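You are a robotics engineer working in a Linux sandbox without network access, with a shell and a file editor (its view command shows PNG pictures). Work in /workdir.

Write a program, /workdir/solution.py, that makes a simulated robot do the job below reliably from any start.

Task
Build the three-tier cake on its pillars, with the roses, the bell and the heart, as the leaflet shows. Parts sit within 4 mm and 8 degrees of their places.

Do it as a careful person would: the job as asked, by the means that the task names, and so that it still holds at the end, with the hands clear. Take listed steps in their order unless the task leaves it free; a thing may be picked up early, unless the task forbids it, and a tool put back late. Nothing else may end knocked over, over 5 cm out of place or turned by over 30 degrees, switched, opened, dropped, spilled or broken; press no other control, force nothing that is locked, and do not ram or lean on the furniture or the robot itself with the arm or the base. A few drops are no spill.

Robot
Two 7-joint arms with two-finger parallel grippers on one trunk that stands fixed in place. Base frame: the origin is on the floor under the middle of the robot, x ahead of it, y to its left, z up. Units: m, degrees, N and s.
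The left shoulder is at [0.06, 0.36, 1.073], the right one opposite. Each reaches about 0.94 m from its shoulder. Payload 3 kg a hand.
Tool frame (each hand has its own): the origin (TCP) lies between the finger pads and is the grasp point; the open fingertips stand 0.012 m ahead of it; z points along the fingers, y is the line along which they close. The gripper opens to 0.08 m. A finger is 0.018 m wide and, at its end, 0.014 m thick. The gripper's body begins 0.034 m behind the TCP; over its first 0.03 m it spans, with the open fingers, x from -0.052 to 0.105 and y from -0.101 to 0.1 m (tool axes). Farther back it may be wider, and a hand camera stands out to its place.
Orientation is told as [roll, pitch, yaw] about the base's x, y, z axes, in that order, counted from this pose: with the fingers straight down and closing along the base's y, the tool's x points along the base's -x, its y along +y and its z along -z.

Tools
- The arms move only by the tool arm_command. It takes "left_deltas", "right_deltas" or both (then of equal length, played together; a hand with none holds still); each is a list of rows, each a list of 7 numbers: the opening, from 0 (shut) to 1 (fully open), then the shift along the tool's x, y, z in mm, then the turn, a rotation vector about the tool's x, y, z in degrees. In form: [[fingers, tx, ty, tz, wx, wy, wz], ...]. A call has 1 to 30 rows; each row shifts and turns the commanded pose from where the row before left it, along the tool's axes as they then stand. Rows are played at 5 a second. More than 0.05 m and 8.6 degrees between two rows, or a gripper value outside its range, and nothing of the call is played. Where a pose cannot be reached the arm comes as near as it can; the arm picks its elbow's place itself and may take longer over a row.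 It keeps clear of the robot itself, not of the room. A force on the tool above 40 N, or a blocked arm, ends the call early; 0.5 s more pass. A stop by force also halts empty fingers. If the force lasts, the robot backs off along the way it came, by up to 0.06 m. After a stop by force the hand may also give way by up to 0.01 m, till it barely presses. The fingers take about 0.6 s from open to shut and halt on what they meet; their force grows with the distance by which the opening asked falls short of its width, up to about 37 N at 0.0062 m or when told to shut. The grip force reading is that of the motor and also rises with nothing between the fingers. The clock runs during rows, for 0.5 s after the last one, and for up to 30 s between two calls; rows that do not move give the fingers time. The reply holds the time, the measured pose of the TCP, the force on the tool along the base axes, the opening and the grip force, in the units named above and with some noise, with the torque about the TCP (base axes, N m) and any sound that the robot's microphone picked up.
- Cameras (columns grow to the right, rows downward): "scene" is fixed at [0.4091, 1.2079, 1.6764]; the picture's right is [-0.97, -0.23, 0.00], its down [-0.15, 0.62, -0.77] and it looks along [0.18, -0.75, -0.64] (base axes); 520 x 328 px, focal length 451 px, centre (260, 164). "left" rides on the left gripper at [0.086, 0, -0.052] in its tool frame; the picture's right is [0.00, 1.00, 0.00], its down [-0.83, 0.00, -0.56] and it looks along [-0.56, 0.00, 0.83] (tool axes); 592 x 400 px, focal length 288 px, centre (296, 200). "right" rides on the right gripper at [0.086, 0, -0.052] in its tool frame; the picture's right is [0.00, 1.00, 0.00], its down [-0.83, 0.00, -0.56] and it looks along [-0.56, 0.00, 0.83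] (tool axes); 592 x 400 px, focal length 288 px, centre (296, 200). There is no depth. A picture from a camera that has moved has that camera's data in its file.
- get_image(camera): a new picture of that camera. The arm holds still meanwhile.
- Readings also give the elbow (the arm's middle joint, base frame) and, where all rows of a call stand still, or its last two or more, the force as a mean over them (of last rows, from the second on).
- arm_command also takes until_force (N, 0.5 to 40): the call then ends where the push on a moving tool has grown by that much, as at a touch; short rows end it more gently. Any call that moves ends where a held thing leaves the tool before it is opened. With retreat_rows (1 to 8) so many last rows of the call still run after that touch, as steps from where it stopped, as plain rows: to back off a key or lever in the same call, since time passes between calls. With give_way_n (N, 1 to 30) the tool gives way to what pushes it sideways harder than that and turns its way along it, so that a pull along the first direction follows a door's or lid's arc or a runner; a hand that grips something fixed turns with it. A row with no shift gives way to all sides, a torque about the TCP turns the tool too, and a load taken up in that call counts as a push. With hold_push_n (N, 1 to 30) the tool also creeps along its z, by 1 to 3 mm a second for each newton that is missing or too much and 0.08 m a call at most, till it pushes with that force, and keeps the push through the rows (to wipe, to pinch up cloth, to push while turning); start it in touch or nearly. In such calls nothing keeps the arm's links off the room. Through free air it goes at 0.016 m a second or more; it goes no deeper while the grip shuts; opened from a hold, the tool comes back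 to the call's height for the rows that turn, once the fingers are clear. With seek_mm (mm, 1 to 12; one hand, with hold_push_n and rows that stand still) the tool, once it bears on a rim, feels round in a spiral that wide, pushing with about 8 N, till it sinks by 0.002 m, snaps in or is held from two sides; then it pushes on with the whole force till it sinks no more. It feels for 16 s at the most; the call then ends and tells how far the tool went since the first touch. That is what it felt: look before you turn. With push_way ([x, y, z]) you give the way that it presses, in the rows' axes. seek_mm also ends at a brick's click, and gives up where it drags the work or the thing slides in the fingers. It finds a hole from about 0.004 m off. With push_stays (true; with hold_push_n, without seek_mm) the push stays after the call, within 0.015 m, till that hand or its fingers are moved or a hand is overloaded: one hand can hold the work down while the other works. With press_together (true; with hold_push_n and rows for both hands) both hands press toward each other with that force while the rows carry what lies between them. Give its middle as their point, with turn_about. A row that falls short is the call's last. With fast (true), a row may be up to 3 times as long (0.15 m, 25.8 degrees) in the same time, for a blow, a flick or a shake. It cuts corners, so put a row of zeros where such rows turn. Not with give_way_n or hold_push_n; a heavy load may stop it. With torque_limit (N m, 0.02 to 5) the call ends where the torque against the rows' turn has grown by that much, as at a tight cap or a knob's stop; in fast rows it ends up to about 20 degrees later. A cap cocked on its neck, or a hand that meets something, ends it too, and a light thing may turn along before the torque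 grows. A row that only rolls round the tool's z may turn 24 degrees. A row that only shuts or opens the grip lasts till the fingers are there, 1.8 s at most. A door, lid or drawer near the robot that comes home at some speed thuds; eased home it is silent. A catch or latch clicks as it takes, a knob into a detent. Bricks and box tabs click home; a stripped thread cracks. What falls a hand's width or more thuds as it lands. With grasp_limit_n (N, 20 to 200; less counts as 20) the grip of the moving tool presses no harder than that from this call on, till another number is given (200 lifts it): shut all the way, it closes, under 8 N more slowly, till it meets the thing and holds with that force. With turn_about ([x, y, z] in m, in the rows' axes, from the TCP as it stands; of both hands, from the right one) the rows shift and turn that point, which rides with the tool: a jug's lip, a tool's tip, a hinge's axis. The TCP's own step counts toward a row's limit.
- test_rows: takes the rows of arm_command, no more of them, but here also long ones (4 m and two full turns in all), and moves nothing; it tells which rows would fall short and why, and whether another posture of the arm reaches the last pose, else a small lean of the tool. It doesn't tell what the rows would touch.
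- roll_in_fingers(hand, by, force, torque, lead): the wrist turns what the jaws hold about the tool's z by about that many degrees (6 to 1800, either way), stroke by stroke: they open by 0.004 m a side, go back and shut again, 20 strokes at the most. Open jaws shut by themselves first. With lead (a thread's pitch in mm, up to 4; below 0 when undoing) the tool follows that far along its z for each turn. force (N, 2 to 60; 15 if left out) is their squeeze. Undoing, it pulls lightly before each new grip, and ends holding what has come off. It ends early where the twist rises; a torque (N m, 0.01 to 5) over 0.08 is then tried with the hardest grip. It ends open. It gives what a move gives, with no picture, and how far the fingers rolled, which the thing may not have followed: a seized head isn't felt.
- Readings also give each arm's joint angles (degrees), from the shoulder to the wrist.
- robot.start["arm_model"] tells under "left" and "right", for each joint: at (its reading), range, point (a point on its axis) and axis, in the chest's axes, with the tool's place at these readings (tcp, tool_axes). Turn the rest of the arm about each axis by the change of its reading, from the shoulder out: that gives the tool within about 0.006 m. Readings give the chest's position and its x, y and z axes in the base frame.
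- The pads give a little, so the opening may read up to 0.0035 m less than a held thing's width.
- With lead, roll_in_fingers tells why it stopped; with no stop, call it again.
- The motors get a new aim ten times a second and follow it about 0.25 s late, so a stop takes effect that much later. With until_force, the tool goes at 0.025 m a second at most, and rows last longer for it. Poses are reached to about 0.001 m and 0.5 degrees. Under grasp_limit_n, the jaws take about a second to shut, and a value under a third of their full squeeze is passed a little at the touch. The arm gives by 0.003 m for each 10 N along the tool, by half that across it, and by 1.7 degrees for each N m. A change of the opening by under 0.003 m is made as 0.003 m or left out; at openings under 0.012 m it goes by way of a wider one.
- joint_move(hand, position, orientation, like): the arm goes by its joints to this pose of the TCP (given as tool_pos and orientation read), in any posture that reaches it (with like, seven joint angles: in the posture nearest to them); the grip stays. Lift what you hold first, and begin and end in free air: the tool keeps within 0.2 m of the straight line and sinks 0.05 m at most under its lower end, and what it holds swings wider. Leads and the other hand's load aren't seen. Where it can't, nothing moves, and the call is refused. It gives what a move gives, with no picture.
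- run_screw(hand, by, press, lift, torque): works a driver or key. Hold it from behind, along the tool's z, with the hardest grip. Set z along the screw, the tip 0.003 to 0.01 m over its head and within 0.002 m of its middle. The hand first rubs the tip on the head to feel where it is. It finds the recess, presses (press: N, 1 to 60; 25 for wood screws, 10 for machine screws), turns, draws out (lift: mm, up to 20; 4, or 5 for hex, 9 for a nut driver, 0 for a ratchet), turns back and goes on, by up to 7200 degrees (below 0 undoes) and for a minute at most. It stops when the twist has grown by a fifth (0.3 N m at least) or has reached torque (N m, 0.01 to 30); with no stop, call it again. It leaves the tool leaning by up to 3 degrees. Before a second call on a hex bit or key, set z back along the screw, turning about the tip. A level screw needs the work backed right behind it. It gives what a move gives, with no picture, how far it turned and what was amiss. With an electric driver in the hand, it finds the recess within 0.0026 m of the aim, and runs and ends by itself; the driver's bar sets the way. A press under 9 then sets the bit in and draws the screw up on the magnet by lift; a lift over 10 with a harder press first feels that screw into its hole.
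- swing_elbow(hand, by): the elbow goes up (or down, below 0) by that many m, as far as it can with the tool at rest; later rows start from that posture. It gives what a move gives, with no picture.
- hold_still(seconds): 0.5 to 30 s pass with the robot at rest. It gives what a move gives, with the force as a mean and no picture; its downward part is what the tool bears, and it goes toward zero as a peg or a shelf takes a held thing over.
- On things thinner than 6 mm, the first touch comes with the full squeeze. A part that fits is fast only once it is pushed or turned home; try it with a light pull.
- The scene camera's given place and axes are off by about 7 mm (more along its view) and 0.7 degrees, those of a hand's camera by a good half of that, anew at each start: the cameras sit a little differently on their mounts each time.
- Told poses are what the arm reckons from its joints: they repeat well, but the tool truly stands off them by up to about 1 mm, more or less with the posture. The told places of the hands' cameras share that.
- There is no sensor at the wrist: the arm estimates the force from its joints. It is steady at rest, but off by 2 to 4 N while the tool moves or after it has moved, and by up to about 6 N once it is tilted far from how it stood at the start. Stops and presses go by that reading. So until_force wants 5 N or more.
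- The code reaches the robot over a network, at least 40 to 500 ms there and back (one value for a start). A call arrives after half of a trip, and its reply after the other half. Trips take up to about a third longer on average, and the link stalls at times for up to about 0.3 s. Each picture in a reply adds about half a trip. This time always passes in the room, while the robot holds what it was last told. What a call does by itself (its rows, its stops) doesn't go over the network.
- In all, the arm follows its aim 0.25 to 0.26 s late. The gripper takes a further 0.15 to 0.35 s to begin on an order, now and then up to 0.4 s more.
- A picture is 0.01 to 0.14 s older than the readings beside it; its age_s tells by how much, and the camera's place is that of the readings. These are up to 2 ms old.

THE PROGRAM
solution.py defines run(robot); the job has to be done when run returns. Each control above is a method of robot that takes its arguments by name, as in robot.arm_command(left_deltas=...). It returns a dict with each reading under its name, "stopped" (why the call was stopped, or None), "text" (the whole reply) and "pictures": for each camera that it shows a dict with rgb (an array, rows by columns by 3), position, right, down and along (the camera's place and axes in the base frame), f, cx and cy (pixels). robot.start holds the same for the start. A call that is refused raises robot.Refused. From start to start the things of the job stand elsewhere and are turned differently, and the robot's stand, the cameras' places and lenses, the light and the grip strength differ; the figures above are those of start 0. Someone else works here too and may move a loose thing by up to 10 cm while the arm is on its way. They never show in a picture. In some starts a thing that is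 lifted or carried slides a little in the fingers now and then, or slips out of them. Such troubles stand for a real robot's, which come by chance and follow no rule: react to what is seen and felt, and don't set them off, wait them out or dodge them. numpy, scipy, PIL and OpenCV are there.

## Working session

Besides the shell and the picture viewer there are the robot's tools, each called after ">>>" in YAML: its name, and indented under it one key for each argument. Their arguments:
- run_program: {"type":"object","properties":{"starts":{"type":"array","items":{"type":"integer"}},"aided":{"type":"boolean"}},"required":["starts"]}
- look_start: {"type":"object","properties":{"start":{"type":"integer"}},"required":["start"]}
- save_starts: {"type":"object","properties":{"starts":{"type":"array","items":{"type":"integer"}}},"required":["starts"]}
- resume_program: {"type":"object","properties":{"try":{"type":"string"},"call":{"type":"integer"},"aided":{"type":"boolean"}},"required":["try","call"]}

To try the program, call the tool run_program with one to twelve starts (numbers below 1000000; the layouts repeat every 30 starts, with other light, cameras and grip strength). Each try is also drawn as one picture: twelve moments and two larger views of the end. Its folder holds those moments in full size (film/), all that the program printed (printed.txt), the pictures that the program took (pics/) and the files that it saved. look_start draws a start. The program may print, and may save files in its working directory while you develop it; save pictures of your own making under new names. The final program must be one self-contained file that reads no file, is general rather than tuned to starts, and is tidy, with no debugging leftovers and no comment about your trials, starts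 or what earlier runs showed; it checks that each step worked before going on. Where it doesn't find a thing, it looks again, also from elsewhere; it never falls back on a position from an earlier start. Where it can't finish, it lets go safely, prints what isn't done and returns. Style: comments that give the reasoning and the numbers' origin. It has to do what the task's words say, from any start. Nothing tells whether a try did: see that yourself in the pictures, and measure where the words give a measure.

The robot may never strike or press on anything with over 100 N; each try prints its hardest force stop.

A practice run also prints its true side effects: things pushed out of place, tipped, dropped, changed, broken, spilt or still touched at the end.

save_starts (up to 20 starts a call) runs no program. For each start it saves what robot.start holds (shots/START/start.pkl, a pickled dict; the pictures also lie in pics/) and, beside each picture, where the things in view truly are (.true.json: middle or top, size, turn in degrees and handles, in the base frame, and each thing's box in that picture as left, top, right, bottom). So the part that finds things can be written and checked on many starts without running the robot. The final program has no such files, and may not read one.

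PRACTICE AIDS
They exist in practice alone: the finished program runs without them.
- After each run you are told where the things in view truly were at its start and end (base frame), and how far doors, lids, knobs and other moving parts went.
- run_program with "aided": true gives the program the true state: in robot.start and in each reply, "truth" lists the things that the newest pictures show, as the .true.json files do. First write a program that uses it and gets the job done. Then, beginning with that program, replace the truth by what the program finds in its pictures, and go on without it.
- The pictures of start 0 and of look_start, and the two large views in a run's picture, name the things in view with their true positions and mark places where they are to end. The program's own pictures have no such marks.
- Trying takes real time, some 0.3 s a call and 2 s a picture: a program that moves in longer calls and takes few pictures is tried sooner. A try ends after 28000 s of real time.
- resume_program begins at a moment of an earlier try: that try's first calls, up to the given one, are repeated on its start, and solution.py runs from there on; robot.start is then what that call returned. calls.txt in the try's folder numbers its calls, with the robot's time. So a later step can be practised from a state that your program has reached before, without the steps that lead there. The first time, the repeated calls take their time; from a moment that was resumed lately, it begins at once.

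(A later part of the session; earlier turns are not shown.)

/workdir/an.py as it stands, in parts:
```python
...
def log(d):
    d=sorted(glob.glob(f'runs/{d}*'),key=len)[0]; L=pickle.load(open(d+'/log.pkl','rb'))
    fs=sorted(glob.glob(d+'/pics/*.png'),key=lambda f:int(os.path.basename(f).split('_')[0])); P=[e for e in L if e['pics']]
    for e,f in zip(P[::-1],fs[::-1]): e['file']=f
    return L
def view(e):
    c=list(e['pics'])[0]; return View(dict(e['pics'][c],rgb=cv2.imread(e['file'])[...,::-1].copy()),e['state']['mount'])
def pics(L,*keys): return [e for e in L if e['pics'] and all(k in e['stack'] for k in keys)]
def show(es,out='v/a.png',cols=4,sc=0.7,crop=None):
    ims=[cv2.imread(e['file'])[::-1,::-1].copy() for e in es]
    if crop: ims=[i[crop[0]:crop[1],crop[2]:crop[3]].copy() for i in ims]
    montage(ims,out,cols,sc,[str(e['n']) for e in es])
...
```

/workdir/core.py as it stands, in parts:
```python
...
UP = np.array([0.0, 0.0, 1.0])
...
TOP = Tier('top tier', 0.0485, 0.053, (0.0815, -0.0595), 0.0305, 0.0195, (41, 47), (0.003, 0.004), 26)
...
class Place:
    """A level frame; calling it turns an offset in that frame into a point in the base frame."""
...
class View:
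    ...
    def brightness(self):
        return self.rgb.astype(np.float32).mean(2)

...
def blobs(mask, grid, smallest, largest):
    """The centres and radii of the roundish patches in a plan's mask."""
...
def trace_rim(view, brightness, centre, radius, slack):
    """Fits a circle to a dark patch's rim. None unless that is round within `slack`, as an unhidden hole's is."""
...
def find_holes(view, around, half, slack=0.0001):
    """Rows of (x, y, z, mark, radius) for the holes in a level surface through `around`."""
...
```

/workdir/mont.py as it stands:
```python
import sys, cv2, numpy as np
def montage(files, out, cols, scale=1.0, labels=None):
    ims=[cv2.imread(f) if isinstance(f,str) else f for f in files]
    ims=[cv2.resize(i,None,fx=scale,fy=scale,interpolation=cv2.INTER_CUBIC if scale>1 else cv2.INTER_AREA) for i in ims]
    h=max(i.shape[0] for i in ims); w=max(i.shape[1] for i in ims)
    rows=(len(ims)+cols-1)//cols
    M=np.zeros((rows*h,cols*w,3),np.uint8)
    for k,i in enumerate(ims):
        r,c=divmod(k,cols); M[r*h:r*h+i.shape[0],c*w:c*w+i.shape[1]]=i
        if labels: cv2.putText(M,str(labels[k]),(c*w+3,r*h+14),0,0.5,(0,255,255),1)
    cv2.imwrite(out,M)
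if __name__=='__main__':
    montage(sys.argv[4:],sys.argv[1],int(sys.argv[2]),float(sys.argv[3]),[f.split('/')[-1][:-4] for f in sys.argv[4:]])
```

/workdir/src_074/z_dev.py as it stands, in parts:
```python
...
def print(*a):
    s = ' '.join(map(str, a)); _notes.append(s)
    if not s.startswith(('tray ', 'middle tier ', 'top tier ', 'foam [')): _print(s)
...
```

```bash
cd /workdir; cat src/b_see.py
```

```text
# ---------------------------------------------------------------- seeing

class View:
    """A picture with its camera, corrected by `mount`: shift, rotation vector and focal factor."""

    def __init__(self, picture, mount):
        self.picture, self.rgb = picture, picture['rgb']
        u, _, vt = np.linalg.svd(np.array([picture[k] for k in ('right', 'down', 'along')]).T)
        self.at = np.array(picture['position']) + u @ vt @ mount[:3]
        self.axes = u @ vt @ Rotation.from_rotvec(mount[3:6]).as_matrix()
        self.focal = picture['f'] * (1 + mount[6])
        self.middle = np.array([picture['cx'], picture['cy']]) - 0.5    # pixel centres are whole

    def pixels(self, points):
        seen = (points - self.at) @ self.axes
        return seen[..., :2] / np.maximum(seen[..., 2:], 1e-4) * self.focal + self.middle

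    def shows(self, points, margin=3):
        pixels = self.pixels(points)
        return ((pixels > margin) & (pixels < np.array(self.rgb.shape[1::-1]) - margin)).all(-1)

    def to_level(self, points, z):
        """Slides points along their lines of sight to the height z."""
        sight = points - self.at
        return self.at + sight * (z - self.at[2]) / sight[..., 2:]

    def sample(self, image, points):
        where = np.moveaxis(self.pixels(points), -1, 0)[::-1]
        values = [map_coordinates(layer, where, order=1, mode='nearest') for layer in cv2.split(image)]
        return np.stack(values, -1) if image.ndim == 3 else values[0]

    def plan(self, image, place, half, cell):
        """The image as if seen from straight above, on the level square about `place`.

        Rows run along the place's x. Also gives each cell's point; unseen cells are black.
        """
        steps = np.arange(-round(half / cell), round(half / cell) + 1) * cell
        grid = place.at + steps[:, None, None] * heading(place.yaw) \
            + steps[None, :, None] * heading(place.yaw + 90)
        pixels = np.clip(self.pixels(grid), -10, 1e4).astype(np.float32)
        return cv2.remap(image, pixels[..., 0], pixels[..., 1], cv2.INTER_LINEAR), grid

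    def brightness(self):
        return self.rgb.astype(np.float32).mean(2)

    def colour(self, mark):
        """Where the picture is pink, yellow or (for None) blue, in any of the light's casts."""
        soft = cv2.GaussianBlur(self.rgb.astype(np.float32), (0, 0), 0.7)
        hue, saturation, value = cv2.split(cv2.cvtColor(soft, cv2.COLOR_RGB2HSV))
        middle, spread, least = {PINK: (345, 25, 0.25), YELLOW: (45, 22, 0.45), None: (208, 22, 0.2)}[mark]
        return ((abs(wrapped(hue - middle)) < spread) & (saturation > least) & (value > 14)).astype(np.float32)


def blobs(mask, grid, smallest, largest):
    """The centres and radii of the roundish patches in a plan's mask."""
    cell = flat(grid[1, 0] - grid[0, 0])
    count, labels, stats, _ = cv2.connectedComponentsWithStats(mask.astype(np.uint8))
    for label in range(1, count):
        left, top, width, height, area = stats[label]
        radius = cell * np.sqrt(area / np.pi)
        if smallest < radius < largest and area > 0.45 * max(width, height) ** 2:
            box = np.s_[top:top + height, left:left + width]
            yield grid[box][labels[box] == label].mean(0), radius


def trace_rim(view, brightness, centre, radius, slack):
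    """Fits a circle to a dark patch's rim. None unless that is round within `slack`, as an unhidden hole's is."""
    angles = np.radians(np.arange(0, 360, 12))
    spokes = np.c_[np.cos(angles), np.sin(angles), 0 * angles]
    pixel = np.linalg.norm(centre - view.at) / view.focal
    terms = np.c_[spokes[:, :2], np.ones(len(spokes))]
    for _ in range(3):
        band = 0.0007 + 2 * pixel
        radii = np.linspace(max(radius - band, 0.3 * radius), radius + band, 40)
        rise = np.diff(view.sample(brightness, centre + spokes[:, None] * radii[:, None]), axis=1)
        weight = np.maximum(rise, 0) ** 2 + 1e-9
        rim = weight @ (radii[1:] + radii[:-1]) / 2 / weight.sum(1)
        fit = np.linalg.lstsq(terms, rim, rcond=None)[0]
        centre, radius = centre + [fit[0], fit[1], 0], fit[2]
    if np.std(terms @ fit - rim) < slack + 0.25 * pixel and view.shows(centre + spokes * radius).all():
        return centre, radius
    return None


def find_holes(view, around, half, slack=0.0001):
    """Rows of (x, y, z, mark, radius) for the holes in a level surface through `around`."""
    brightness = view.brightness()
    plan, grid = view.plan(brightness, Place(around, 0), half, 0.0006)
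    # Closing over 17 mm fills the holes but keeps the soft, wide shadows of the hand.
    ground = cv2.morphologyEx(cv2.GaussianBlur(plan, (0, 0), 1), cv2.MORPH_CLOSE, np.ones((29, 29)))
    holes = []
    for centre, radius in blobs((plan < 0.7 * ground) & (ground > 45), grid, 0.0015, 0.008):
        rim = trace_rim(view, brightness, centre, radius, slack)
        if rim and 0.002 < rim[1] < 0.007:
            holes.append((*rim[0], SMALL if rim[1] < 0.0042 else LARGE, rim[1]))
    return np.array(holes).reshape(-1, 5)


def find_roses(view, around, half):
    """Rows like those of find_holes for the heads of roses whose tips are at the height of `around`."""
    roses = []
    for mark, part in ((PINK, LARGE_ROSE), (YELLOW, SMALL_ROSE)):
        plan, grid = view.plan(view.colour(mark), Place(around + UP * ROSE_MIDDLE[mark], 0), half, 0.0008)
        solid = cv2.morphologyEx((plan > 0.5).astype(np.uint8), cv2.MORPH_CLOSE, np.ones((5, 5)))
        for centre, radius in blobs(solid, grid, 0.42 * part.width, 0.68 * part.width):
            if view.shows(Place(centre, 0).points(radius * np.r_[np.eye(2), -np.eye(2)]), 0).all():
                roses.append((*centre, mark, radius))
    return np.array(roses).reshape(-1, 5)


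Match = namedtuple('Match', 'place seen known error')


def matches(marks, pattern, z, slack):
    """Every way to lay the pattern on two or more of the marks, those with the most marks first."""
    seen, known = marks[:, 0] + 1j * marks[:, 1], pattern[:, 0] + 1j * pattern[:, 1]
    alike = marks[:, 3, None] == pattern[:, 2]
    spans = known[None] - known[:, None]
    found = {}
    for i, j in combinations(range(len(seen)), 2):
        span = seen[j] - seen[i]
        fitting = np.outer(alike[i], alike[j]) & (abs(abs(spans) - abs(span)) < slack) & (spans != 0)
        for a, b in np.argwhere(fitting):
            laid = (known - (known[a] + known[b]) / 2) * np.exp(1j * np.angle(span / spans[a, b]))
            pairs = np.argwhere(alike & (abs(laid + (seen[i] + seen[j]) / 2 - seen[:, None]) < slack))
            found[pairs.tobytes()] = pairs.T
    result = []
    for which, whose in found.values():
        p, q = seen[which], known[whose]
        turn = np.exp(1j * np.angle(np.vdot(q - q.mean(), p - p.mean())))
        centre = p.mean() - turn * q.mean()
        place = Place([centre.real, centre.imag, z], np.angle(turn, deg=True))
        result.append(Match(place, marks[which, :3], pattern[whose], np.std(centre + turn * q - p)))
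    return sorted(result, key=lambda match: (-len(match.seen), match.error))


def match_tier(view, pattern, near, half, least, roses=False, doubt=0.0):
    """The tier's marks in a view; its height may be off by `doubt`. The marks repeat every
    90 degrees: takes the turn nearest to that of `near`."""
    marks = find_holes(view, near.at, half)
    if roses:
        tips = near.at - UP * (LARGE_ROSE.depth - 0.002)    # against pale icing the heads seem 2 mm higher
        marks = np.vstack([marks, find_roses(view, tips, half)])
    found = []
    for rise in np.arange(-doubt, doubt + 0.001, 0.006):
        raised = np.c_[view.to_level(marks[:, :3], marks[:, 2:3] + rise), marks[:, 3:]]
        for match in matches(raised, pattern, near.at[2] + rise, 0.004):
            match.place.yaw = near.yaw + wrapped(match.place.yaw - near.yaw)
            if len(match.seen) >= least and abs(match.place.yaw - near.yaw) <= 45:
                found.append(match)
    # Two marks fit in more than one way; then the nearest place is the right one.
    return min(found, key=lambda match: (-len(match.seen), match.error + 0.01 * flat(match.place.at - near.at)),
               default=None)


def tier_in_space(view, match):
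    """The place of a tier's top and its upward axis, from the perspective of its holes alone."""
    pixels = view.pixels(match.seen)

    def misfit(guess):
        axes = Rotation.from_euler('zxy', guess[3:], degrees=True).as_matrix()
        points = guess[:3] / 1000 + match.known[:, :2] @ axes[:, :2].T
        return np.r_[(view.pixels(points) - pixels).ravel(), 0.03 * guess[4:]]    # near level

    fit = least_squares(misfit, np.r_[match.place.at * 1000, match.place.yaw, 0, 0]).x
    return Place(fit[:3] / 1000, fit[3]), Rotation.from_euler('zxy', fit[3:], degrees=True).apply(UP)


def calibrate(sightings, bottom):
    """The camera's mount and the bottom tier's place that explain the holes in all views best."""
    def misfit(guess):
        place = Place(guess[7:10], np.degrees(guess[10]))
        errors = [(View(view.picture, guess[:7]).pixels(place.points(match.known))
                   - view.pixels(match.seen)).ravel() for view, match in sightings]
        # A hand's camera is told to sit within about 4 mm and 0.4 degrees; 0.4 px is the noise.
        return np.concatenate(errors + [0.4 * guess[:7] / ([0.004] * 3 + [0.007] * 3 + [0.005])])

    fit = least_squares(misfit, np.r_[np.zeros(7), bottom.at, np.radians(bottom.yaw)], x_scale=0.01)
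    return fit.x[:7], Place(fit.x[7:10], np.degrees(fit.x[10])), np.sqrt(np.mean(fit.fun ** 2))


def foam_marks(view, around, half):
    return np.vstack([find_holes(view, around, half), find_roses(view, around - UP * FOAM_DEPTH, half)])


def match_foam(view, near, half):
    """The foam's place from its roses and empty holes, or None."""
    marks = foam_marks(view, near.at, half)
    blue = view.colour(None)
    # The marks lie on an even grid, so a match may be off by a row or a column. The right one has
    # blue just inside the foam's outline and none well outside it.
    square = np.array([(x, y) for x in np.linspace(-1, 1, 9) for y in np.linspace(-1, 1, 9)])
    square = square[abs(square).max(1) == 1]
    best, found = 0, None
    for match in matches(marks, FOAM_MARKS, near.at[2], 0.0035)[:40]:
        inside, outside = (match.place.points(square * (FOAM_HALF + rim)) for rim in (-0.012, 0.03))
        agree = view.sample(blue, inside)[view.shows(inside)].sum() \
            - view.sample(blue, outside)[view.shows(outside)].sum()
        if len(match.seen) >= 5 and agree >= 8 and len(match.seen) + agree > best:
            best, found = len(match.seen) + agree, match
    return found


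def have_moved(marks, places):
    """Whether the marks that are seen are plainly not at any of the places where they were."""
    gaps = np.linalg.norm(marks[:, None, :2] - places[:, :2], axis=2)
    return len(marks) > 1 and np.median(gaps.min(1)) > 0.005


def find_tip(view, near, hole, aside):
    """How far a stem's tip is above `near` and, by `aside` at most, beside it; zero if that isn't plain."""
    cell, side = 0.0003, np.cross(UP, near - view.at) / flat(near - view.at)
    grid = near + cell * (np.arange(-100, 65)[:, None, None] * UP + np.arange(-40, 41)[:, None] * side)
    face = np.log(view.sample(view.rgb + 10.0, grid))
    # White on cream differs more in hue than in brightness.
    face = cv2.GaussianBlur(3 * face - 2 * face.mean(2, keepdims=True), (0, 0), 1.3)
    slope = np.stack(np.gradient(face, axis=(0, 1)), -1)
    outline = np.array(TIP_OUTLINE[hole]) / cell
    rows, columns = np.mgrid[15:120, 40 - round(aside / cell):41 + round(aside / cell)]    # 25 mm down, 6 up
    score = 1.0
    for way in (1, -1):
        for start, end in zip(outline * [1, way], outline[1:] * [1, way]):
            along = (end - start) / np.linalg.norm(end - start)
            edge = np.linalg.norm(slope @ [along[1], -along[0]], axis=2) - np.linalg.norm(slope @ along, axis=2)
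            edge = np.sqrt(np.clip(edge, 0, 0.1))
            steps = np.linspace(start, end, 12).round().astype(int)
            score = score * np.mean([edge[rows + i, columns + j] for i, j in steps], 0) ** 0.5
    score[rows > 108] *= 0.6    # a part slides down far more readily than up
    best = np.argmax(score)
    # A thin stem is plain even when faint; a white pillar is easily mistaken for its own shadow.
    return (grid[rows.flat[best], columns.flat[best]] - near) * (score.max() > (0.028 if hole == SMALL else 0.06))


# A part that lies somewhere: the middle of its head, the way its stem points, and how plain it is.
# A part in full view scores 0.5 to 0.6; half hidden or on the icing about 0.4, as chance patterns may.
Fallen = namedtuple('Fallen', 'head stem score')
FAINT, PLAIN = 0.36, 0.47


def in_most_views(scores):
    """A part may be hidden in one view, and a chance pattern fits only one."""
    return np.tensordot([0.25, 0.5, 0.25], np.sort(scores, axis=0)[-3:], 1)


def contrast(first, second):
    return np.minimum(np.linalg.norm(first - second, axis=-1), 0.6)


def outline_score(part, view, tints, heads, stems, band):
    """For each guess at a part's pose, how much the picture changes across its outline: on both
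    sides of the stem, on both sides of the head, and at the tip. The stem itself is evenly white."""
    heights, radii = OUTLINE[part.name].T
    axis = heads[:, None] + (heights[4] - np.r_[heights, 0])[:, None] * stems[:, None]
    sight = unit(heads - view.at)
    side = unit(np.cross(stems, UP if part is HEART else sight))    # the heart lies flat
    sides = np.array([side, -side])[:, :, None]
    inner = view.sample(tints, axis[:, :6] + sides * np.maximum(radii - band - 0.0005, 0)[:, None])
    edges = contrast(inner, view.sample(tints, axis[:, :6] + sides * (radii + band)[:, None]))
    beyond = view.sample(tints, axis[:, 6] + (band + 0.001) * unit(np.cross(sight, np.cross(stems, sight))))
    stem = inner[:, :, :3].mean((0, 2))
    uneven = np.linalg.norm(inner[:, :, :3] - stem[:, None], axis=-1).mean((0, 2))
    signs = [*edges[:, :, :3].mean(2) - uneven, *edges[:, :, 3:].mean(2), contrast(beyond, inner[:, :, 0].mean(0))]
    white = np.clip(1.5 - np.ptp(stem, axis=1), 0.2, 1)
    return np.exp(np.log(np.maximum(signs, 0.01)).mean(0)) * white * view.shows(heads)


def head_score(part, view, tints, spots):
    """How likely the part's head is at each spot: by its colour, which must fill more than the cake's
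    ribbon does, or as a patch unlike its surroundings."""
    if part.name in COLOUR:
        return view.sample(cv2.GaussianBlur(view.colour(COLOUR[part.name]), (0, 0), 7), spots) * view.shows(spots)
    ring = (OUTLINE[part.name][4, 1] + 0.006) * np.array([view.axes @ heading(a) for a in range(0, 360, 45)])
    middle = view.sample(cv2.GaussianBlur(tints, (0, 0), 2), spots)
    around = contrast(view.sample(tints, spots[:, None] + ring), middle[:, None])
    return np.sort(around, axis=1)[:, 1:6].mean(1) * view.shows(spots)


def find_fallen(part, views, floor):
    """The pose of a part lying over one of the `floor` points that fits three or more views best."""
    pictures = []
    for view in views:
        tints = np.log(cv2.GaussianBlur(view.rgb.astype(np.float32), (0, 0), 0.6) + 10)
        pictures.append((view, 2.5 * tints - 1.5 * tints.mean(2, keepdims=True)))
    rest = 0.004 if part is HEART else OUTLINE[part.name][4, 1] - 0.001
    # A short part may rest with its stem at any slope, or lean on something; the long ones lie nearly level.
    slopes, count, rises = ((-15, 0, 15), 36, (0, 0.005, 0.011)) if part.top > 0.06 else \
        (range(-75, 91, 15), 24, (0, 0.005, 0.011, 0.017))
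    spots = np.vstack([floor + UP * (rest + rise) for rise in rises])
    likely = in_most_views([head_score(part, *picture, spots) for picture in pictures])
    spots = spots[np.argsort(-likely)[:100 if part.name in COLOUR else 1000]]
    stems = np.array([spin('z', yaw) @ spin('y', -slope)[:, 0] for slope in slopes
                      for yaw in np.arange(0, 360, 360 / int(count * np.cos(np.radians(slope)) + 1))])
    heads, stems = np.repeat(spots, len(stems), 0), np.tile(stems, (len(spots), 1))
    # The best guesses are scattered again, each time less, and judged by a narrower band.
    random = np.random.default_rng(0)
    for band, keep, scatter in ((0.0035, 300, 1), (0.003, 100, 0.7), (0.0022, 40, 0.5), (0.0015, 20, 0.3),
                                (0.0015, 20, 0.15), (0.0015, 1, 0)):
        score = in_most_views([outline_score(part, *picture, heads, stems, band) for picture in pictures])
        best = np.repeat(np.argsort(-score)[:keep], 60)
        heads = heads[best] + random.normal(0, 0.002 * scatter, (len(best), 3))
        stems = unit(stems[best] + random.normal(0, 0.1 * scatter, (len(best), 3)))
    return Fallen(heads[0], stems[0], score.max())


def find_table_edge(view, near):
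    """The x of the table's front edge, where the grey top gives way to the dark floor, or None."""
    plan, grid = view.plan(view.brightness(), Place(near, 0), 0.12, 0.001)
    strip = plan[:, 80:160]
    level = np.log(np.median(strip, axis=1) + 1)
    seen = (strip > 0).all(1)
    drops = [(np.median(level[i + 4:i + 24]) - np.median(level[i - 24:i - 4]), i)
             for i in range(24, len(level) - 24) if seen[i - 24:i + 24].all()]
    if not drops or max(drops)[0] < 0.35:
        return None
    rows = np.array([i for drop, i in drops if drop > 0.8 * max(drops)[0]])
    return grid[rows[np.argmax(level[rows + 1] - level[rows - 1])], 0, 0]


def find_tray(view, near, leeway, turn):
    """The tray's place within `leeway` and `turn` of `near`, by the bright line of its rim, or None."""
    brightness = np.log(view.brightness() + 10)

    def best(around, yaw, leeway, cell):
        plan, grid = view.plan(brightness, Place(around, yaw), TRAY_HALF[0] + leeway + 0.01, cell)
        middle, spread = len(plan) // 2, round(leeway / cell)
        sides = np.round((TRAY_HALF - 0.0013) / cell).astype(int)    # the wall is 2.6 mm thick
        score = []
        for axis in (0, 1):
            image = plan if axis == 0 else plan.T
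            # A line that has something darker within 4 mm on both sides of it.
            ridge = cv2.morphologyEx(image, cv2.MORPH_TOPHAT, np.ones((round(0.008 / cell) | 1, 1)))
            line = cv2.blur(np.minimum(ridge, 0.3), (2 * sides[1 - axis] - round(0.02 / cell) | 1, 1))
            for way in (1, -1):
                side = np.roll(line, way * sides[axis], 0)[(slice(middle - spread, middle + spread + 1),) * 2]
                score.append(side if axis == 0 else side.T)
        # All four sides must show, as the foot of the far wall may glint more brightly than its rim.
        total = np.prod(np.add(score, 0.01), axis=0) ** 0.25
        i, j = np.unravel_index(np.argmax(total), total.shape)
        return total[i, j], yaw, grid[middle - spread + i, middle - spread + j]

    def search(around, yaws, leeway, cell):
        return max((best(around, yaw, leeway, cell) for yaw in yaws), key=lambda found: found[0])

    _, yaw, centre = search(near.at, near.yaw + np.arange(-turn, turn + 0.1, 1.0), leeway, 0.002)
    score, yaw, centre = search(centre, yaw + np.arange(-1.2, 1.3, 0.2), 0.004, 0.001)
    return Place(centre, yaw) if score > 0.1 else None    # a third of what four plain lines give
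```

```bash
cd /workdir; cat > t84.py <<'E'
from an import *
import sys,core; sys.modules['solution']=core
L=log('074_start146')
es=pics(L,'set_top_tier')
for e in es: print(e['n'],e['stack'][:4],e.get('cradle',[None])[0] if 0 else '')
show(es[-6:],cols=3,sc=0.9)
E
python3 t84.py; cat src/c_move.py
```

```text
416 ['look', 'locate', 'locate_tray', 'bring_tray'] 
425 ['look', 'locate', 'locate_tray', 'move_tray'] 
427 ['look', 'locate', 'check_cake', 'set_tier'] 
429 ['look', 'locate', 'locate_top', 'locate_on_tray'] 
434 ['look', 'sight_top_hole', 'sight_tier', 'is_still_there'] 
437 ['look', 'sight_top_hole', 'sight_tier', 'take_up'] 
441 ['look', 'sight_top_hole', 'sight_tier', 'take_up'] 
443 ['look', 'sight_top_hole', 'sight_tier', 'take_up'] 
# ---------------------------------------------------------------- moving

class Hand:
    """One arm. A pose is (point, axes); every move is reckoned from the measured pose, so that
    the same move made again takes out what the joints' friction left over."""

    def __init__(self, robot, name):
        self.robot, self.name = robot, name
        self.opening = FULL_OPENING
        self.read(robot.start)
        self.first_posture = self.joints

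    def read(self, reply):
        self.at = np.array(reply[f'{self.name}_tool_pos'])
        self.axes = Rotation.from_euler('xyz', reply[f'{self.name}_orientation'], degrees=True) \
            .as_matrix() @ FINGERS_DOWN
        self.joints = reply[f'{self.name}_joint angles']
        self.width = reply[f'{self.name}_width']
        self.force = np.array(reply[f'{self.name}_force'])

    def rows(self, poses, step, turn=8.0, start=None):
        """Rows through the poses, each at most `step` long and turning by at most `turn`."""
        (at, axes), rows = start or (self.at, self.axes), []
        for point, goal in poses:
            rotation = Rotation.from_matrix(axes.T @ goal).as_rotvec(degrees=True)
            count = int(np.ceil(max(np.linalg.norm(point - at) / step, np.linalg.norm(rotation) / turn, 1)))
            for _ in range(count):
                shift = axes.T @ (point - at) * 1000 / count
                rows.append([float(v) for v in (self.opening / FULL_OPENING, *shift, *rotation / count)])
                axes = axes @ Rotation.from_rotvec(rotation / count, degrees=True).as_matrix()
            at = point
        return rows

    def play(self, rows, **options):
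        """Returns why the rows were stopped, or None."""
        for first in range(0, len(rows), 30):
            reply = self.robot.arm_command(**{f'{self.name}_deltas': rows[first:first + 30]}, **options)
            self.read(reply)
            if reply['stopped']:
                return reply['stopped']
        return None

    def is_at(self, pose, slack=0.006):
        turn = Rotation.from_matrix(self.axes.T @ pose[1]).magnitude()
        return np.linalg.norm(self.at - pose[0]) < slack and turn < np.radians(4)

    def is_empty(self):
        """Whether the fingers have shut on nothing; the thinnest stem reads 4 mm."""
        return self.width < 0.002

    def move(self, *poses, step=0.04):
        stopped = self.play(self.rows(poses, step))
        if stopped and self.opening == 0 and 'left the tool' in stopped:
            raise Slipped(f'the {self.name} hand has lost its part')
        if stopped or not self.is_at(poses[-1]):
            raise Trouble(f'the {self.name} hand did not get to {poses[-1][0].round(3)} ({stopped})')

    def slide(self, poses, step, **options):
        """Moves with a thing that slides on the table. If that catches, goes on from where it is."""
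        for _ in range(4):
            if not self.play(self.rows(poses, step), **options):
                break
            poses = poses[np.argmin([np.linalg.norm(pose[0] - self.at) for pose in poses]):]

    def shift(self, offset, step=0.04):
        self.move((self.at + offset, self.axes), step=step)

    def settle(self, pose):
        """Poses are only reached to about 1 mm; a second try takes out most of what is left."""
        self.move(pose)
        if not self.is_at(pose, 0.0008):
            self.move(pose)

    def feel(self, pose, step, force=6):
        """Moves to the pose unless something is in the way; says whether it got there.

        The force is only estimated from the joints, so a stop counts once it comes again on the spot.
        """
        for _ in range(4):
            before = self.at
            if not self.play(self.rows([pose], step), until_force=force):
                return self.is_at(pose)
            if np.linalg.norm(self.at - before) < 0.0015 or np.linalg.norm(self.force) > 1.5 * force:
                break
        return self.is_at(pose, 0.002)

    def grip(self, opening, **options):
        self.opening = min(opening, FULL_OPENING)
        self.play([[self.opening / FULL_OPENING, 0, 0, 0, 0, 0, 0]], **options)

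    def pinch(self, width):
        """Shuts on a thing with the gentlest grip there is. Under 6 mm the first touch would come
        with the full squeeze, so there the jaws are brought up in steps first."""
        if width < 0.01:
            self.play([[opening / FULL_OPENING, 0, 0, 0, 0, 0, 0] for opening in width + np.array(
                [0.01, 0.0055, 0.0055, 0.0015, 0.0015, 0.0015])], grasp_limit_n=20)
        self.grip(0, grasp_limit_n=20)

    def swing(self, pose, posture):
        """Goes to the pose by the joints, into the posture nearest to the one given."""
        orientation = Rotation.from_matrix(pose[1] @ FINGERS_DOWN).as_euler('xyz', degrees=True)
        for _ in range(3):
            with suppress(self.robot.Refused):
                self.read(self.robot.joint_move(hand=self.name, position=pose[0].tolist(),
                                                orientation=orientation.tolist(), like=list(posture)))
            if self.is_at(pose):
                return
            self.shift([-0.03, 0, 0.03])    # there may be a way from elsewhere
        raise Trouble(f'the {self.name} arm did not swing to {pose[0].round(3)}')


def reach(points):
    return np.linalg.norm(points[..., :2] - SHOULDER[:2], axis=-1)


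def within_reach(point):
    """The point, drawn in to where the left hand can still point straight down."""
    return at_height(SHOULDER + (point - SHOULDER) * min(1, UPRIGHT_REACH / reach(point)), point[2])


def lean_for(bed, hole, turn):
    """The least lean that keeps the wrist in reach while the hand, turned by `turn` against the cake or
    the foam, carries a part 0.13 m over a hole. Beyond 18 degrees the camera comes down among the parts."""
    for lean in range(19):
        if np.linalg.norm(bed(*hole, 0.13) - WRIST * upright(bed.yaw + turn, lean)[:, 2] - SHOULDER) < UPRIGHT_REACH:
            break
    return lean


# How the hands hold a tier: the place of its feet; for each hand its pitch, how far its pads are in
# under the rim and how much higher it is; and how far both are drawn back along their fingers.
Hold = namedtuple('Hold', 'at yaw pitch inside rise back')


class Cradle:
    """The open fingers of both hands under a tier's plate.

    The fingers must slant, or the hands would strike the tray. A plate whose rim lies on such
    slopes creeps off them, so they go in further, until its flat underside lies on the back corners
    of the four pads. That level stretch is 7.5 mm long. The rows follow on from the poses last asked
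    for, since a correction within one row would jog the tier.
    """
    CORNER = np.array([0.009, 0, -0.0065])    # of a pad, 18.5 mm long, in the tool's frame
    SNUG = 0.006

    def __init__(self, hands, tier, turns, hold):
        self.hands, self.tier, self.turns, self.hold = hands, tier, turns, hold
        self.aims = self.poses(hold)

    def feet(self):
        return Place(self.hold.at, self.hold.yaw)

    def low_pitch(self):
        """The hands' pitch just over the riser: a little flatter, which parts their cameras."""
        return np.maximum(self.tier.carrying, np.subtract(self.tier.pitch, 8))

    def depth(self):
        """How far the fingertips reach below the plate."""
        return -(spin('y', self.tier.carrying) @ [0.012 - self.CORNER[2], 0, -0.018])[2]

    def poses(self, hold):
        rim = np.sqrt(self.tier.plate ** 2 - (FULL_OPENING / 2) ** 2)
        poses = []
        for turn, pitch, inside, rise in zip(self.turns, hold.pitch, hold.inside, hold.rise):
            axes = slanted(hold.yaw + turn, pitch)
            corner = hold.at + (FEET + rise) * UP - (rim - inside) * heading(hold.yaw + turn)
            poses.append((corner - axes @ self.CORNER - hold.back * axes[:, 2], axes))
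        return poses

    def send(self, left, right):
        """Plays rows for both hands. Returns why they were stopped, or None."""
        reply = self.hands[0].robot.arm_command(left_deltas=left, right_deltas=right)
        for hand in self.hands:
            hand.read(reply)
        return reply['stopped']

    def play(self, holds):
        """Plays one row for each hold. A tier that is set down ends a call early; then the rest follows."""
        for _ in range(4):
            steps = [self.poses(hold) for hold in holds]
            stopped = self.send(*(hand.rows([pair[i] for pair in steps], 1, 180, self.aims[i])
                                  for i, hand in enumerate(self.hands)))
            arrived = all(hand.is_at(pose) for hand, pose in zip(self.hands, steps[-1]))
            if arrived and not stopped:
                self.aims, self.hold = steps[-1], holds[-1]
                return
            row = np.argmin([np.linalg.norm(pair[0][0] - self.hands[0].at) for pair in steps])
            holds = holds[row if stopped else max(row - 2, 0):]    # or else a row was out of reach
            self.aims, self.hold = [(hand.at, hand.axes) for hand in self.hands], holds[0]
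            if not stopped or max(np.linalg.norm(hand.force) for hand in self.hands) > 20:
                break
        if not arrived:
            raise Trouble(f'the hands did not follow with the {self.tier.name} ({stopped})')

    def trim(self):
        """Eases both hands onto their aims. An arm lags by up to 1 mm, and what it falls short by in an
        awkward posture stays lost. With the hands 3 mm too far apart, the top tier can slide off the pads."""
        self.send(*(hand.rows([(hand.at + share * (aim[0] - hand.at), hand.axes) for share in (0.15, 0.5, 0.85, 1)], 1)
                    for hand, aim in zip(self.hands, self.aims)))

    def go(self, step, trim=False, **changes):
        """Changes the hold. Each call gathers and loses speed softly; its longest row is `step`."""
        start, goal = self.hold, self.hold._replace(**changes)
        length = max(np.linalg.norm(there[0] - here[0] - 0.2 * share * (there[1] - here[1])[:, 2])
                     for there, here in zip(self.poses(goal), self.poses(start)) for share in (0, 1))
        count = int(np.pi / 2 * length / step) + 2    # the way of the fingers, or of the wrists
        calls = -(-count // 30)
        for call in range(calls):
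            shares = (call + (1 - np.cos(np.linspace(0, np.pi, -(-count // calls) + 1)[1:])) / 2) / calls
            self.play([Hold(*(a + share * np.subtract(b, a) for a, b in zip(start, goal))) for share in shares])
            if trim:
                self.trim()
        self.hold = goal


def hand_points(opening):
    """Points at most 8 mm apart all through a hand, in its frame. The fingers flare toward the palm."""
    boxes = list(HAND_BOXES)
    for way in (1, -1):
        for thickness, span in ((0.014, (-0.008, 0.012)), (0.02, (-0.02, -0.008)), (0.026, (-0.034, -0.02))):
            boxes.append(((-0.009, 0.009), (way * opening / 2, way * (opening / 2 + thickness)), span))
    grids = [np.meshgrid(*(np.linspace(*span, int(np.ptp(span) / 0.008) + 2) for span in box)) for box in boxes]
    return np.vstack([np.stack(grid, -1).reshape(-1, 3) for grid in grids])


def can_hand_over(stem):
    """Whether the other hand gets at a stem that points this way in the tool's frame. It must stand
    out between the fingers, and not too far back toward the block or, on its side, the camera."""
    return abs(stem[1]) < 0.3 and (-0.25 if stem[0] > 0 else -0.5) < stem[2] < 0.7


def clear_poses(point, offset, bearing, opening, blocks):
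    """Poses of the left hand, turned and leaning in many ways, that bring the spot `offset` of its frame
    over the point. Each is raised till it is 1.5 mm clear of the blocks, and comes with that rise."""
    hand = hand_points(opening)
    for yaw, lean in product(wrapped(bearing + np.arange(0, 360, 15)), range(-50, 41, 10)):
        axes = upright(yaw, lean)
        at = point - axes @ offset
        if yaw < 120 and reach(at - WRIST * axes[:, 2]) < UPRIGHT_REACH:
            body = at + hand @ axes.T
            rise = max(0, np.max(relief(blocks, body, 0.004) + 0.0015 - body[:, 2]))
            yield at + rise * UP, axes, rise


# How a lying part is taken up: the hand's pose, the part's width there, and whether the other hand
# can take it over from that grip.
Pick = namedtuple('Pick', 'at axes width handy')


def plan_pick(part, fallen, blocks, missed):
    """The best way to take up a lying part, by its head or else by its stem, that is unlike the picks
    that have missed it; or None. Of a part that is seen only faintly, just the head's place is sure."""
    heights, radii = OUTLINE[part.name].T
    bearing, plain = np.degrees(np.arctan2(fallen.stem[1], fallen.stem[0])), fallen.score > PLAIN
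    best = (np.inf, None)
    for by_head, height, width in ((True, heights[4], 2 * radii.max()), (False, heights[0], 2 * radii[0])):
        point = fallen.head + (heights[4] - height) * fallen.stem
        for at, axes, rise in clear_poses(point, [0, 0, 0.002], bearing, width + 0.012, blocks):
            stem = axes.T @ fallen.stem
            handy = by_head and plain and can_hand_over(stem)
            # The pads end 10 mm past the point. The more crosswise the stem lies in the hand, the
            # nearer to level it can be laid down.
            grips = rise < 0.0085 and (abs(stem[1]) < 0.75 if plain else by_head)
            tried = any(flat(pick.at - at) < 0.015 and np.linalg.norm(pick.axes - axes) < 0.6 for pick in missed)
            cost = 3 * (not handy) + 0.5 * (not by_head) + 3 * abs(stem[1]) + 3 * stem[2] ** 2 \
                + axes[2, 0] ** 2 + 100 * rise
            if grips and not tried and cost < best[0]:
                best = (cost, Pick(at, axes, width, handy))
    return best[1]


def plan_foam_drag(foam, cake, edge):
    """Which front rose to draw the foam by, and where to, so that the farthest pillar is nearest.

    A slab that is drawn by one point trails like a cart, with its axle about 0.14 m behind.
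    """
    def plane(point):
        return complex(point[0], point[1])

    shifts = (np.arange(-0.25, 0.05, 0.004)[:, None] + 1j * np.arange(-0.1, 0.2, 0.004)).ravel()
    room = min(0.015, foam.gap(FOAM_HALF, cake) - BOARD_RADIUS - 0.001)
    best = (np.inf, None, None)
    for slot in LARGE_ROSE.slots:
        start, arm = plane(foam(*slot)), -plane(slot) / abs(plane(slot))
        axle, allowed = start + 0.14 * arm * np.exp(1j * np.radians(foam.yaw)), True
        for share in np.linspace(0.05, 1, 20):
            grip = start + share * shifts
            axle = grip + 0.14 * (axle - grip) / abs(axle - grip)
            turn = (axle - grip) / 0.14 / arm
            centre = grip - turn * plane(slot)
            board = (plane(cake) - centre) / turn
            gap = np.hypot(*np.maximum(abs(np.array([board.real, board.imag])) - FOAM_HALF[:, None], 0))
            allowed &= (gap - BOARD_RADIUS > room) & (centre.real > edge + OVERHANG_MARGIN)
        far = abs(centre + turn * plane(LONG_PILLAR.slots[-1]) - plane(SHOULDER))
        # The less it has to turn, the less the guess about the axle matters, and the less it goes
        # aside, the easier it is pushed back.
        effort = 0.1 * abs(np.angle(turn) - np.radians(foam.yaw)) + 0.05 * abs(shifts) + 0.3 * abs(shifts.imag)
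        cost = np.where(allowed, np.maximum(far, LEANING_REACH - 0.025) + effort, np.inf)
        if cost.min() < best[0]:
            best = (cost.min(), slot, shifts[cost.argmin()])
    if best[1] is None:
        raise Trouble('there is no room to draw the foam nearer')
    return best[1], np.array([best[2].real, best[2].imag, 0])


def plan_foam_push(start, home):
    """Places for the foam on its way home. It will go only about 15 degrees aside from the way it
    points, so it is steered like a cart. The leaflet stands close behind its old place, so its far
    corners stop short of that."""
    ahead, aside, _ = home.local(start.at) * -1
    bearing = np.degrees(np.arctan2(aside, max(ahead, 0.01)))
    steer = np.clip(bearing - np.clip(bearing, -15, 15), -20, 20)
    goal = Place(home(-0.008 - FOAM_HALF[1] * abs(np.sin(np.radians(steer / 2)))), home.yaw + steer / 2)
    way = [start.towards(goal, share) for share in np.linspace(0, 1, 13)]
    bend = 1.5 * (home.yaw + steer - (start.yaw + goal.yaw) / 2) * (steer != 0)
    return [Place(place.at, place.yaw + bend * np.sin(np.pi * i / 12)) for i, place in enumerate(way)]


def clear_of_cake(tray, cake, room=0.01):
    """The tray's place, shifted to the left until there is that much room to the cake's board."""
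    while tray.gap(TRAY_HALF, cake) < BOARD_RADIUS + room:
        tray = Place(tray.at + [0, 0.001, 0], tray.yaw)
    return tray
```

View /workdir/v/a.png

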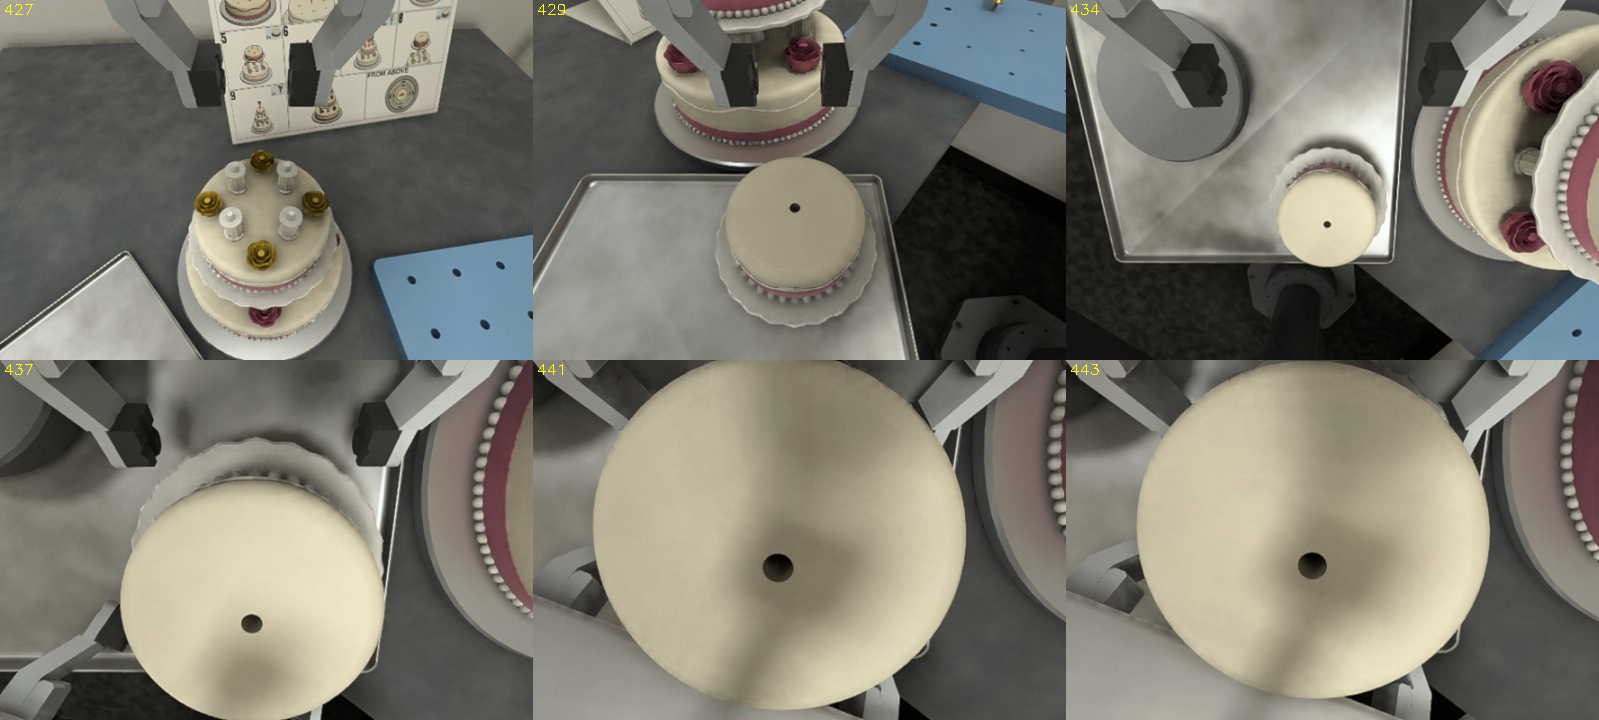

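```bash
cd /workdir; python3 build.py >/dev/null; cat build.py; cat src/z_dev.py; cat > t84.py <<'E'
from an import *
import sys,core; sys.modules['solution']=core
L=log('074_start146')
es=pics(L,'set_top_tier')
ims=[]
for e in es[-3:]:
    v=view(e); print(e['n'],e['loc'].keys() if 'loc' in e else None)
    h=e['cradle'][0] if 'cradle' in e else None
    print(h)
E
python3 t84.py
```

```text
"""build.py [final | last=N | resume=DIR:stepindex]"""
import sys,pickle,numpy as np
a=dict(x.split('=') if '=' in x else (x,1) for x in sys.argv[1:])
s=''.join(open(f'src/{n}.py').read() for n in ('a_base','b_see','c_move','d_job'))
open('core.py','w').write(s)
if 'x' in a: s+=open(f"src/x_{a['x']}.py").read()
if 'final' not in a:
    res=None
    if 'resume' in a:
        d,k=a['resume'].split(':'); k=int(k); log=pickle.load(open(f'runs/{d}/log.pkl','rb'))
        names=list(dict.fromkeys(e['state']['step'] for e in log))
        i=[e['state']['step'] for e in log].index(names[k]); res=(k+int(a.get('off',0)),log[i]['state']); print('resume at call',log[i]['n']-1,names[k])
    s+=f"\nfrom numpy import array\n_RESUME={res!r}\n_LAST={a.get('last')}\n"+open('src/z_dev.py').read()
open('solution.py','w').write(s); compile(s,'s','exec')


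# ======== development hooks ========
import pickle as _pk, sys as _sys, traceback as _tb
_run = run
_print = print; _notes = []
def print(*a):
    s = ' '.join(map(str, a)); _notes.append(s)
    if not s.startswith(('tray ', 'middle tier ', 'top tier ', 'foam [')): _print(s)
class _Spy:
    def __init__(s, robot):
        s._r = robot; s.start = robot.start; s.Refused = robot.Refused; s.log = []; s.n = 0; s.job = None
    def __getattr__(s, name):
        f = getattr(s._r, name)
        def call(**kw):
            s.n += 1
            fr = _sys._getframe(1); st = []
            while fr and fr.f_code.co_name != 'run':
                if fr.f_code.co_name not in ('<lambda>', 'play', 'call', 'send'): st.append(f'{fr.f_code.co_name}')
                fr = fr.f_back
            rep = f(**kw); j = s.job
            e = {k: v for k, v in rep.items() if k != 'pictures'}
            e.update(n=s.n, call=name, stack=st, kw=kw, pics={c: {k: v for k, v in p.items() if k != 'rgb'} for c, p in rep.get('pictures', {}).items()})
            if j:
                e['state'] = {k: ((v.at, v.yaw) if isinstance(v, Place) else v) for k, v in vars(j).items() if isinstance(v, (Place, float, np.ndarray, str, int))}
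                e['hand'] = (j.left.at, j.left.axes, j.left.width)
                fr = _sys._getframe(1); e['loc'] = {}
                while fr and fr.f_code.co_name != 'run':
                    if 'cradle' in fr.f_locals: c = fr.f_locals['cradle']; e['cradle'] = (tuple(c.hold), c.aims)
                    for k in ('part', 'slot', 'hole', 'tier', 'lean'):
                        if k in fr.f_locals and k not in e['loc']:
                            v = fr.f_locals[k]; e['loc'][k] = v.name if hasattr(v, 'name') else v
                    fr = fr.f_back
            s.log.append(e)
            if rep.get('stopped') and 'feel' not in st and 'enter' not in st: print(' ', s.n, st[1:3], e.get('loc', {}).get('part', ''), rep['stopped'][:70], np.round(rep.get('left_force', 0)))
            return rep
        return call
_init = Job.__init__
def _newinit(s, robot):
    _init(s, robot); robot.job = s
Job.__init__ = _newinit
_centre = Job.centre
def _newcentre(s, cradle, seat):
    seen = []
    def sight(tier, feet):
        r = Job.sight_tier(s, tier, feet); seen.append(((r[1].at - seat.at) * 1000).round(1)[:2].tolist()); return r
    s.sight_tier = sight
    try: _centre(s, cradle, seat)
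    finally:
        del s.sight_tier; _notes.append(f'centre {cradle.tier.name} {seen}')
Job.centre = _newcentre
_steps = Job.steps
def _newsteps(s):
    steps = _steps(s)
    if _RESUME:
        for k, v in _RESUME[1].items(): setattr(s, k, Place(*v) if isinstance(v, tuple) else v)
        s.holes = BOTTOM_HOLES if s.holes[0, 0] > 0.03 else MIDDLE_HOLES
        s.left.opening = min(s.left.width, 0.08); s.left.first_posture = [6, 7, 5, 120, 0, 53, 11]; s.right.first_posture = [6, -20, 7, 137, 3, 62, 11]
        steps = steps[_RESUME[0]:]
        for k, p in ((2, BELL), (3, LARGE_ROSE), (4, LONG_PILLAR), (6, SMALL_ROSE), (7, SHORT_PILLAR)):
            if _RESUME[0] > k: s.waiting = [w for w in s.waiting if w[0] is not p]
    def wrap(name, f):
        def g():
            s.step = name
            f()
        return name, g
    return [wrap(*x) for x in steps[:_LAST]]
Job.steps = _newsteps
def run(robot):
    spy = _Spy(robot)
    try: _run(spy)
    except Exception: print(_tb.format_exc()[-900:])
    open('notes.txt', 'w').write('\n'.join(_notes))
    _pk.dump(spy.log, open('log.pkl', 'wb')); print('calls', spy.n)
437 dict_keys(['tier'])
(array([0.5644, 0.318 , 0.7659]), -49.2, (41, 47), (-0.001, -0.001), (0, 0), 0.025)
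441 dict_keys(['tier'])
(array([0.5639, 0.3174, 0.7659]), -49.2, (41, 47), array([0.003, 0.004]), (0, 0), 0)
443 dict_keys(['tier'])
(array([0.5639, 0.3174, 0.7769]), -49.2, (41, 47), array([0.003, 0.004]), (0, 0), 0)
```

```bash
cd /workdir; cat > t84.py <<'E'
from an import *
import sys,core; sys.modules['solution']=core
L=log('074_start146')
es=pics(L,'set_top_tier')
ims=[]
for e in es[-2:]:
    v=view(e); h=e['cradle'][0]; around=h[0]+UP*(TOP.height+0.002*(e['n']==441))
    b=v.brightness()
    plan,grid=v.plan(b,Place(around,0),0.025,0.0006)
    ground=cv2.morphologyEx(cv2.GaussianBlur(plan,(0,0),1),cv2.MORPH_CLOSE,np.ones((29,29)))
    m=(plan<0.7*ground)&(ground>45)
    print(e['n'],[(c,r,trace_rim(v,b,c,r,0.0004)) for c,r in blobs(m,grid,0.0015,0.008)],find_holes(v,around,0.025,0.0004))
    ims+= [cv2.resize(np.dstack([x]*3).astype(np.uint8),None,fx=5,fy=5,interpolation=0) for x in (plan,ground,m*255)]
montage(ims,'v/a.png',3,1,['']*6)
E
python3 t84.py
```

```text
441 [(array([0.564 , 0.3165, 0.8164]), np.float64(0.0030653723819704043), (array([0.5639, 0.3166, 0.8164]), np.float64(0.0029870784191147375)))] [[0.5639 0.3166 0.8164 0.     0.003 ]]
443 [(array([0.5397, 0.3416, 0.8254]), np.float64(0.0015512648837480395), (array([0.5394, 0.3426, 0.8254]), np.float64(0.0021872695257189215))), (array([0.5636, 0.3161, 0.8254]), np.float64(0.0029704461020217147), (array([0.5636, 0.3161, 0.8254]), np.float64(0.0028509806985864404)))] [[0.5394 0.3426 0.8254 0.     0.0022]
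 [0.5636 0.3161 0.8254 0.     0.0029]]
```

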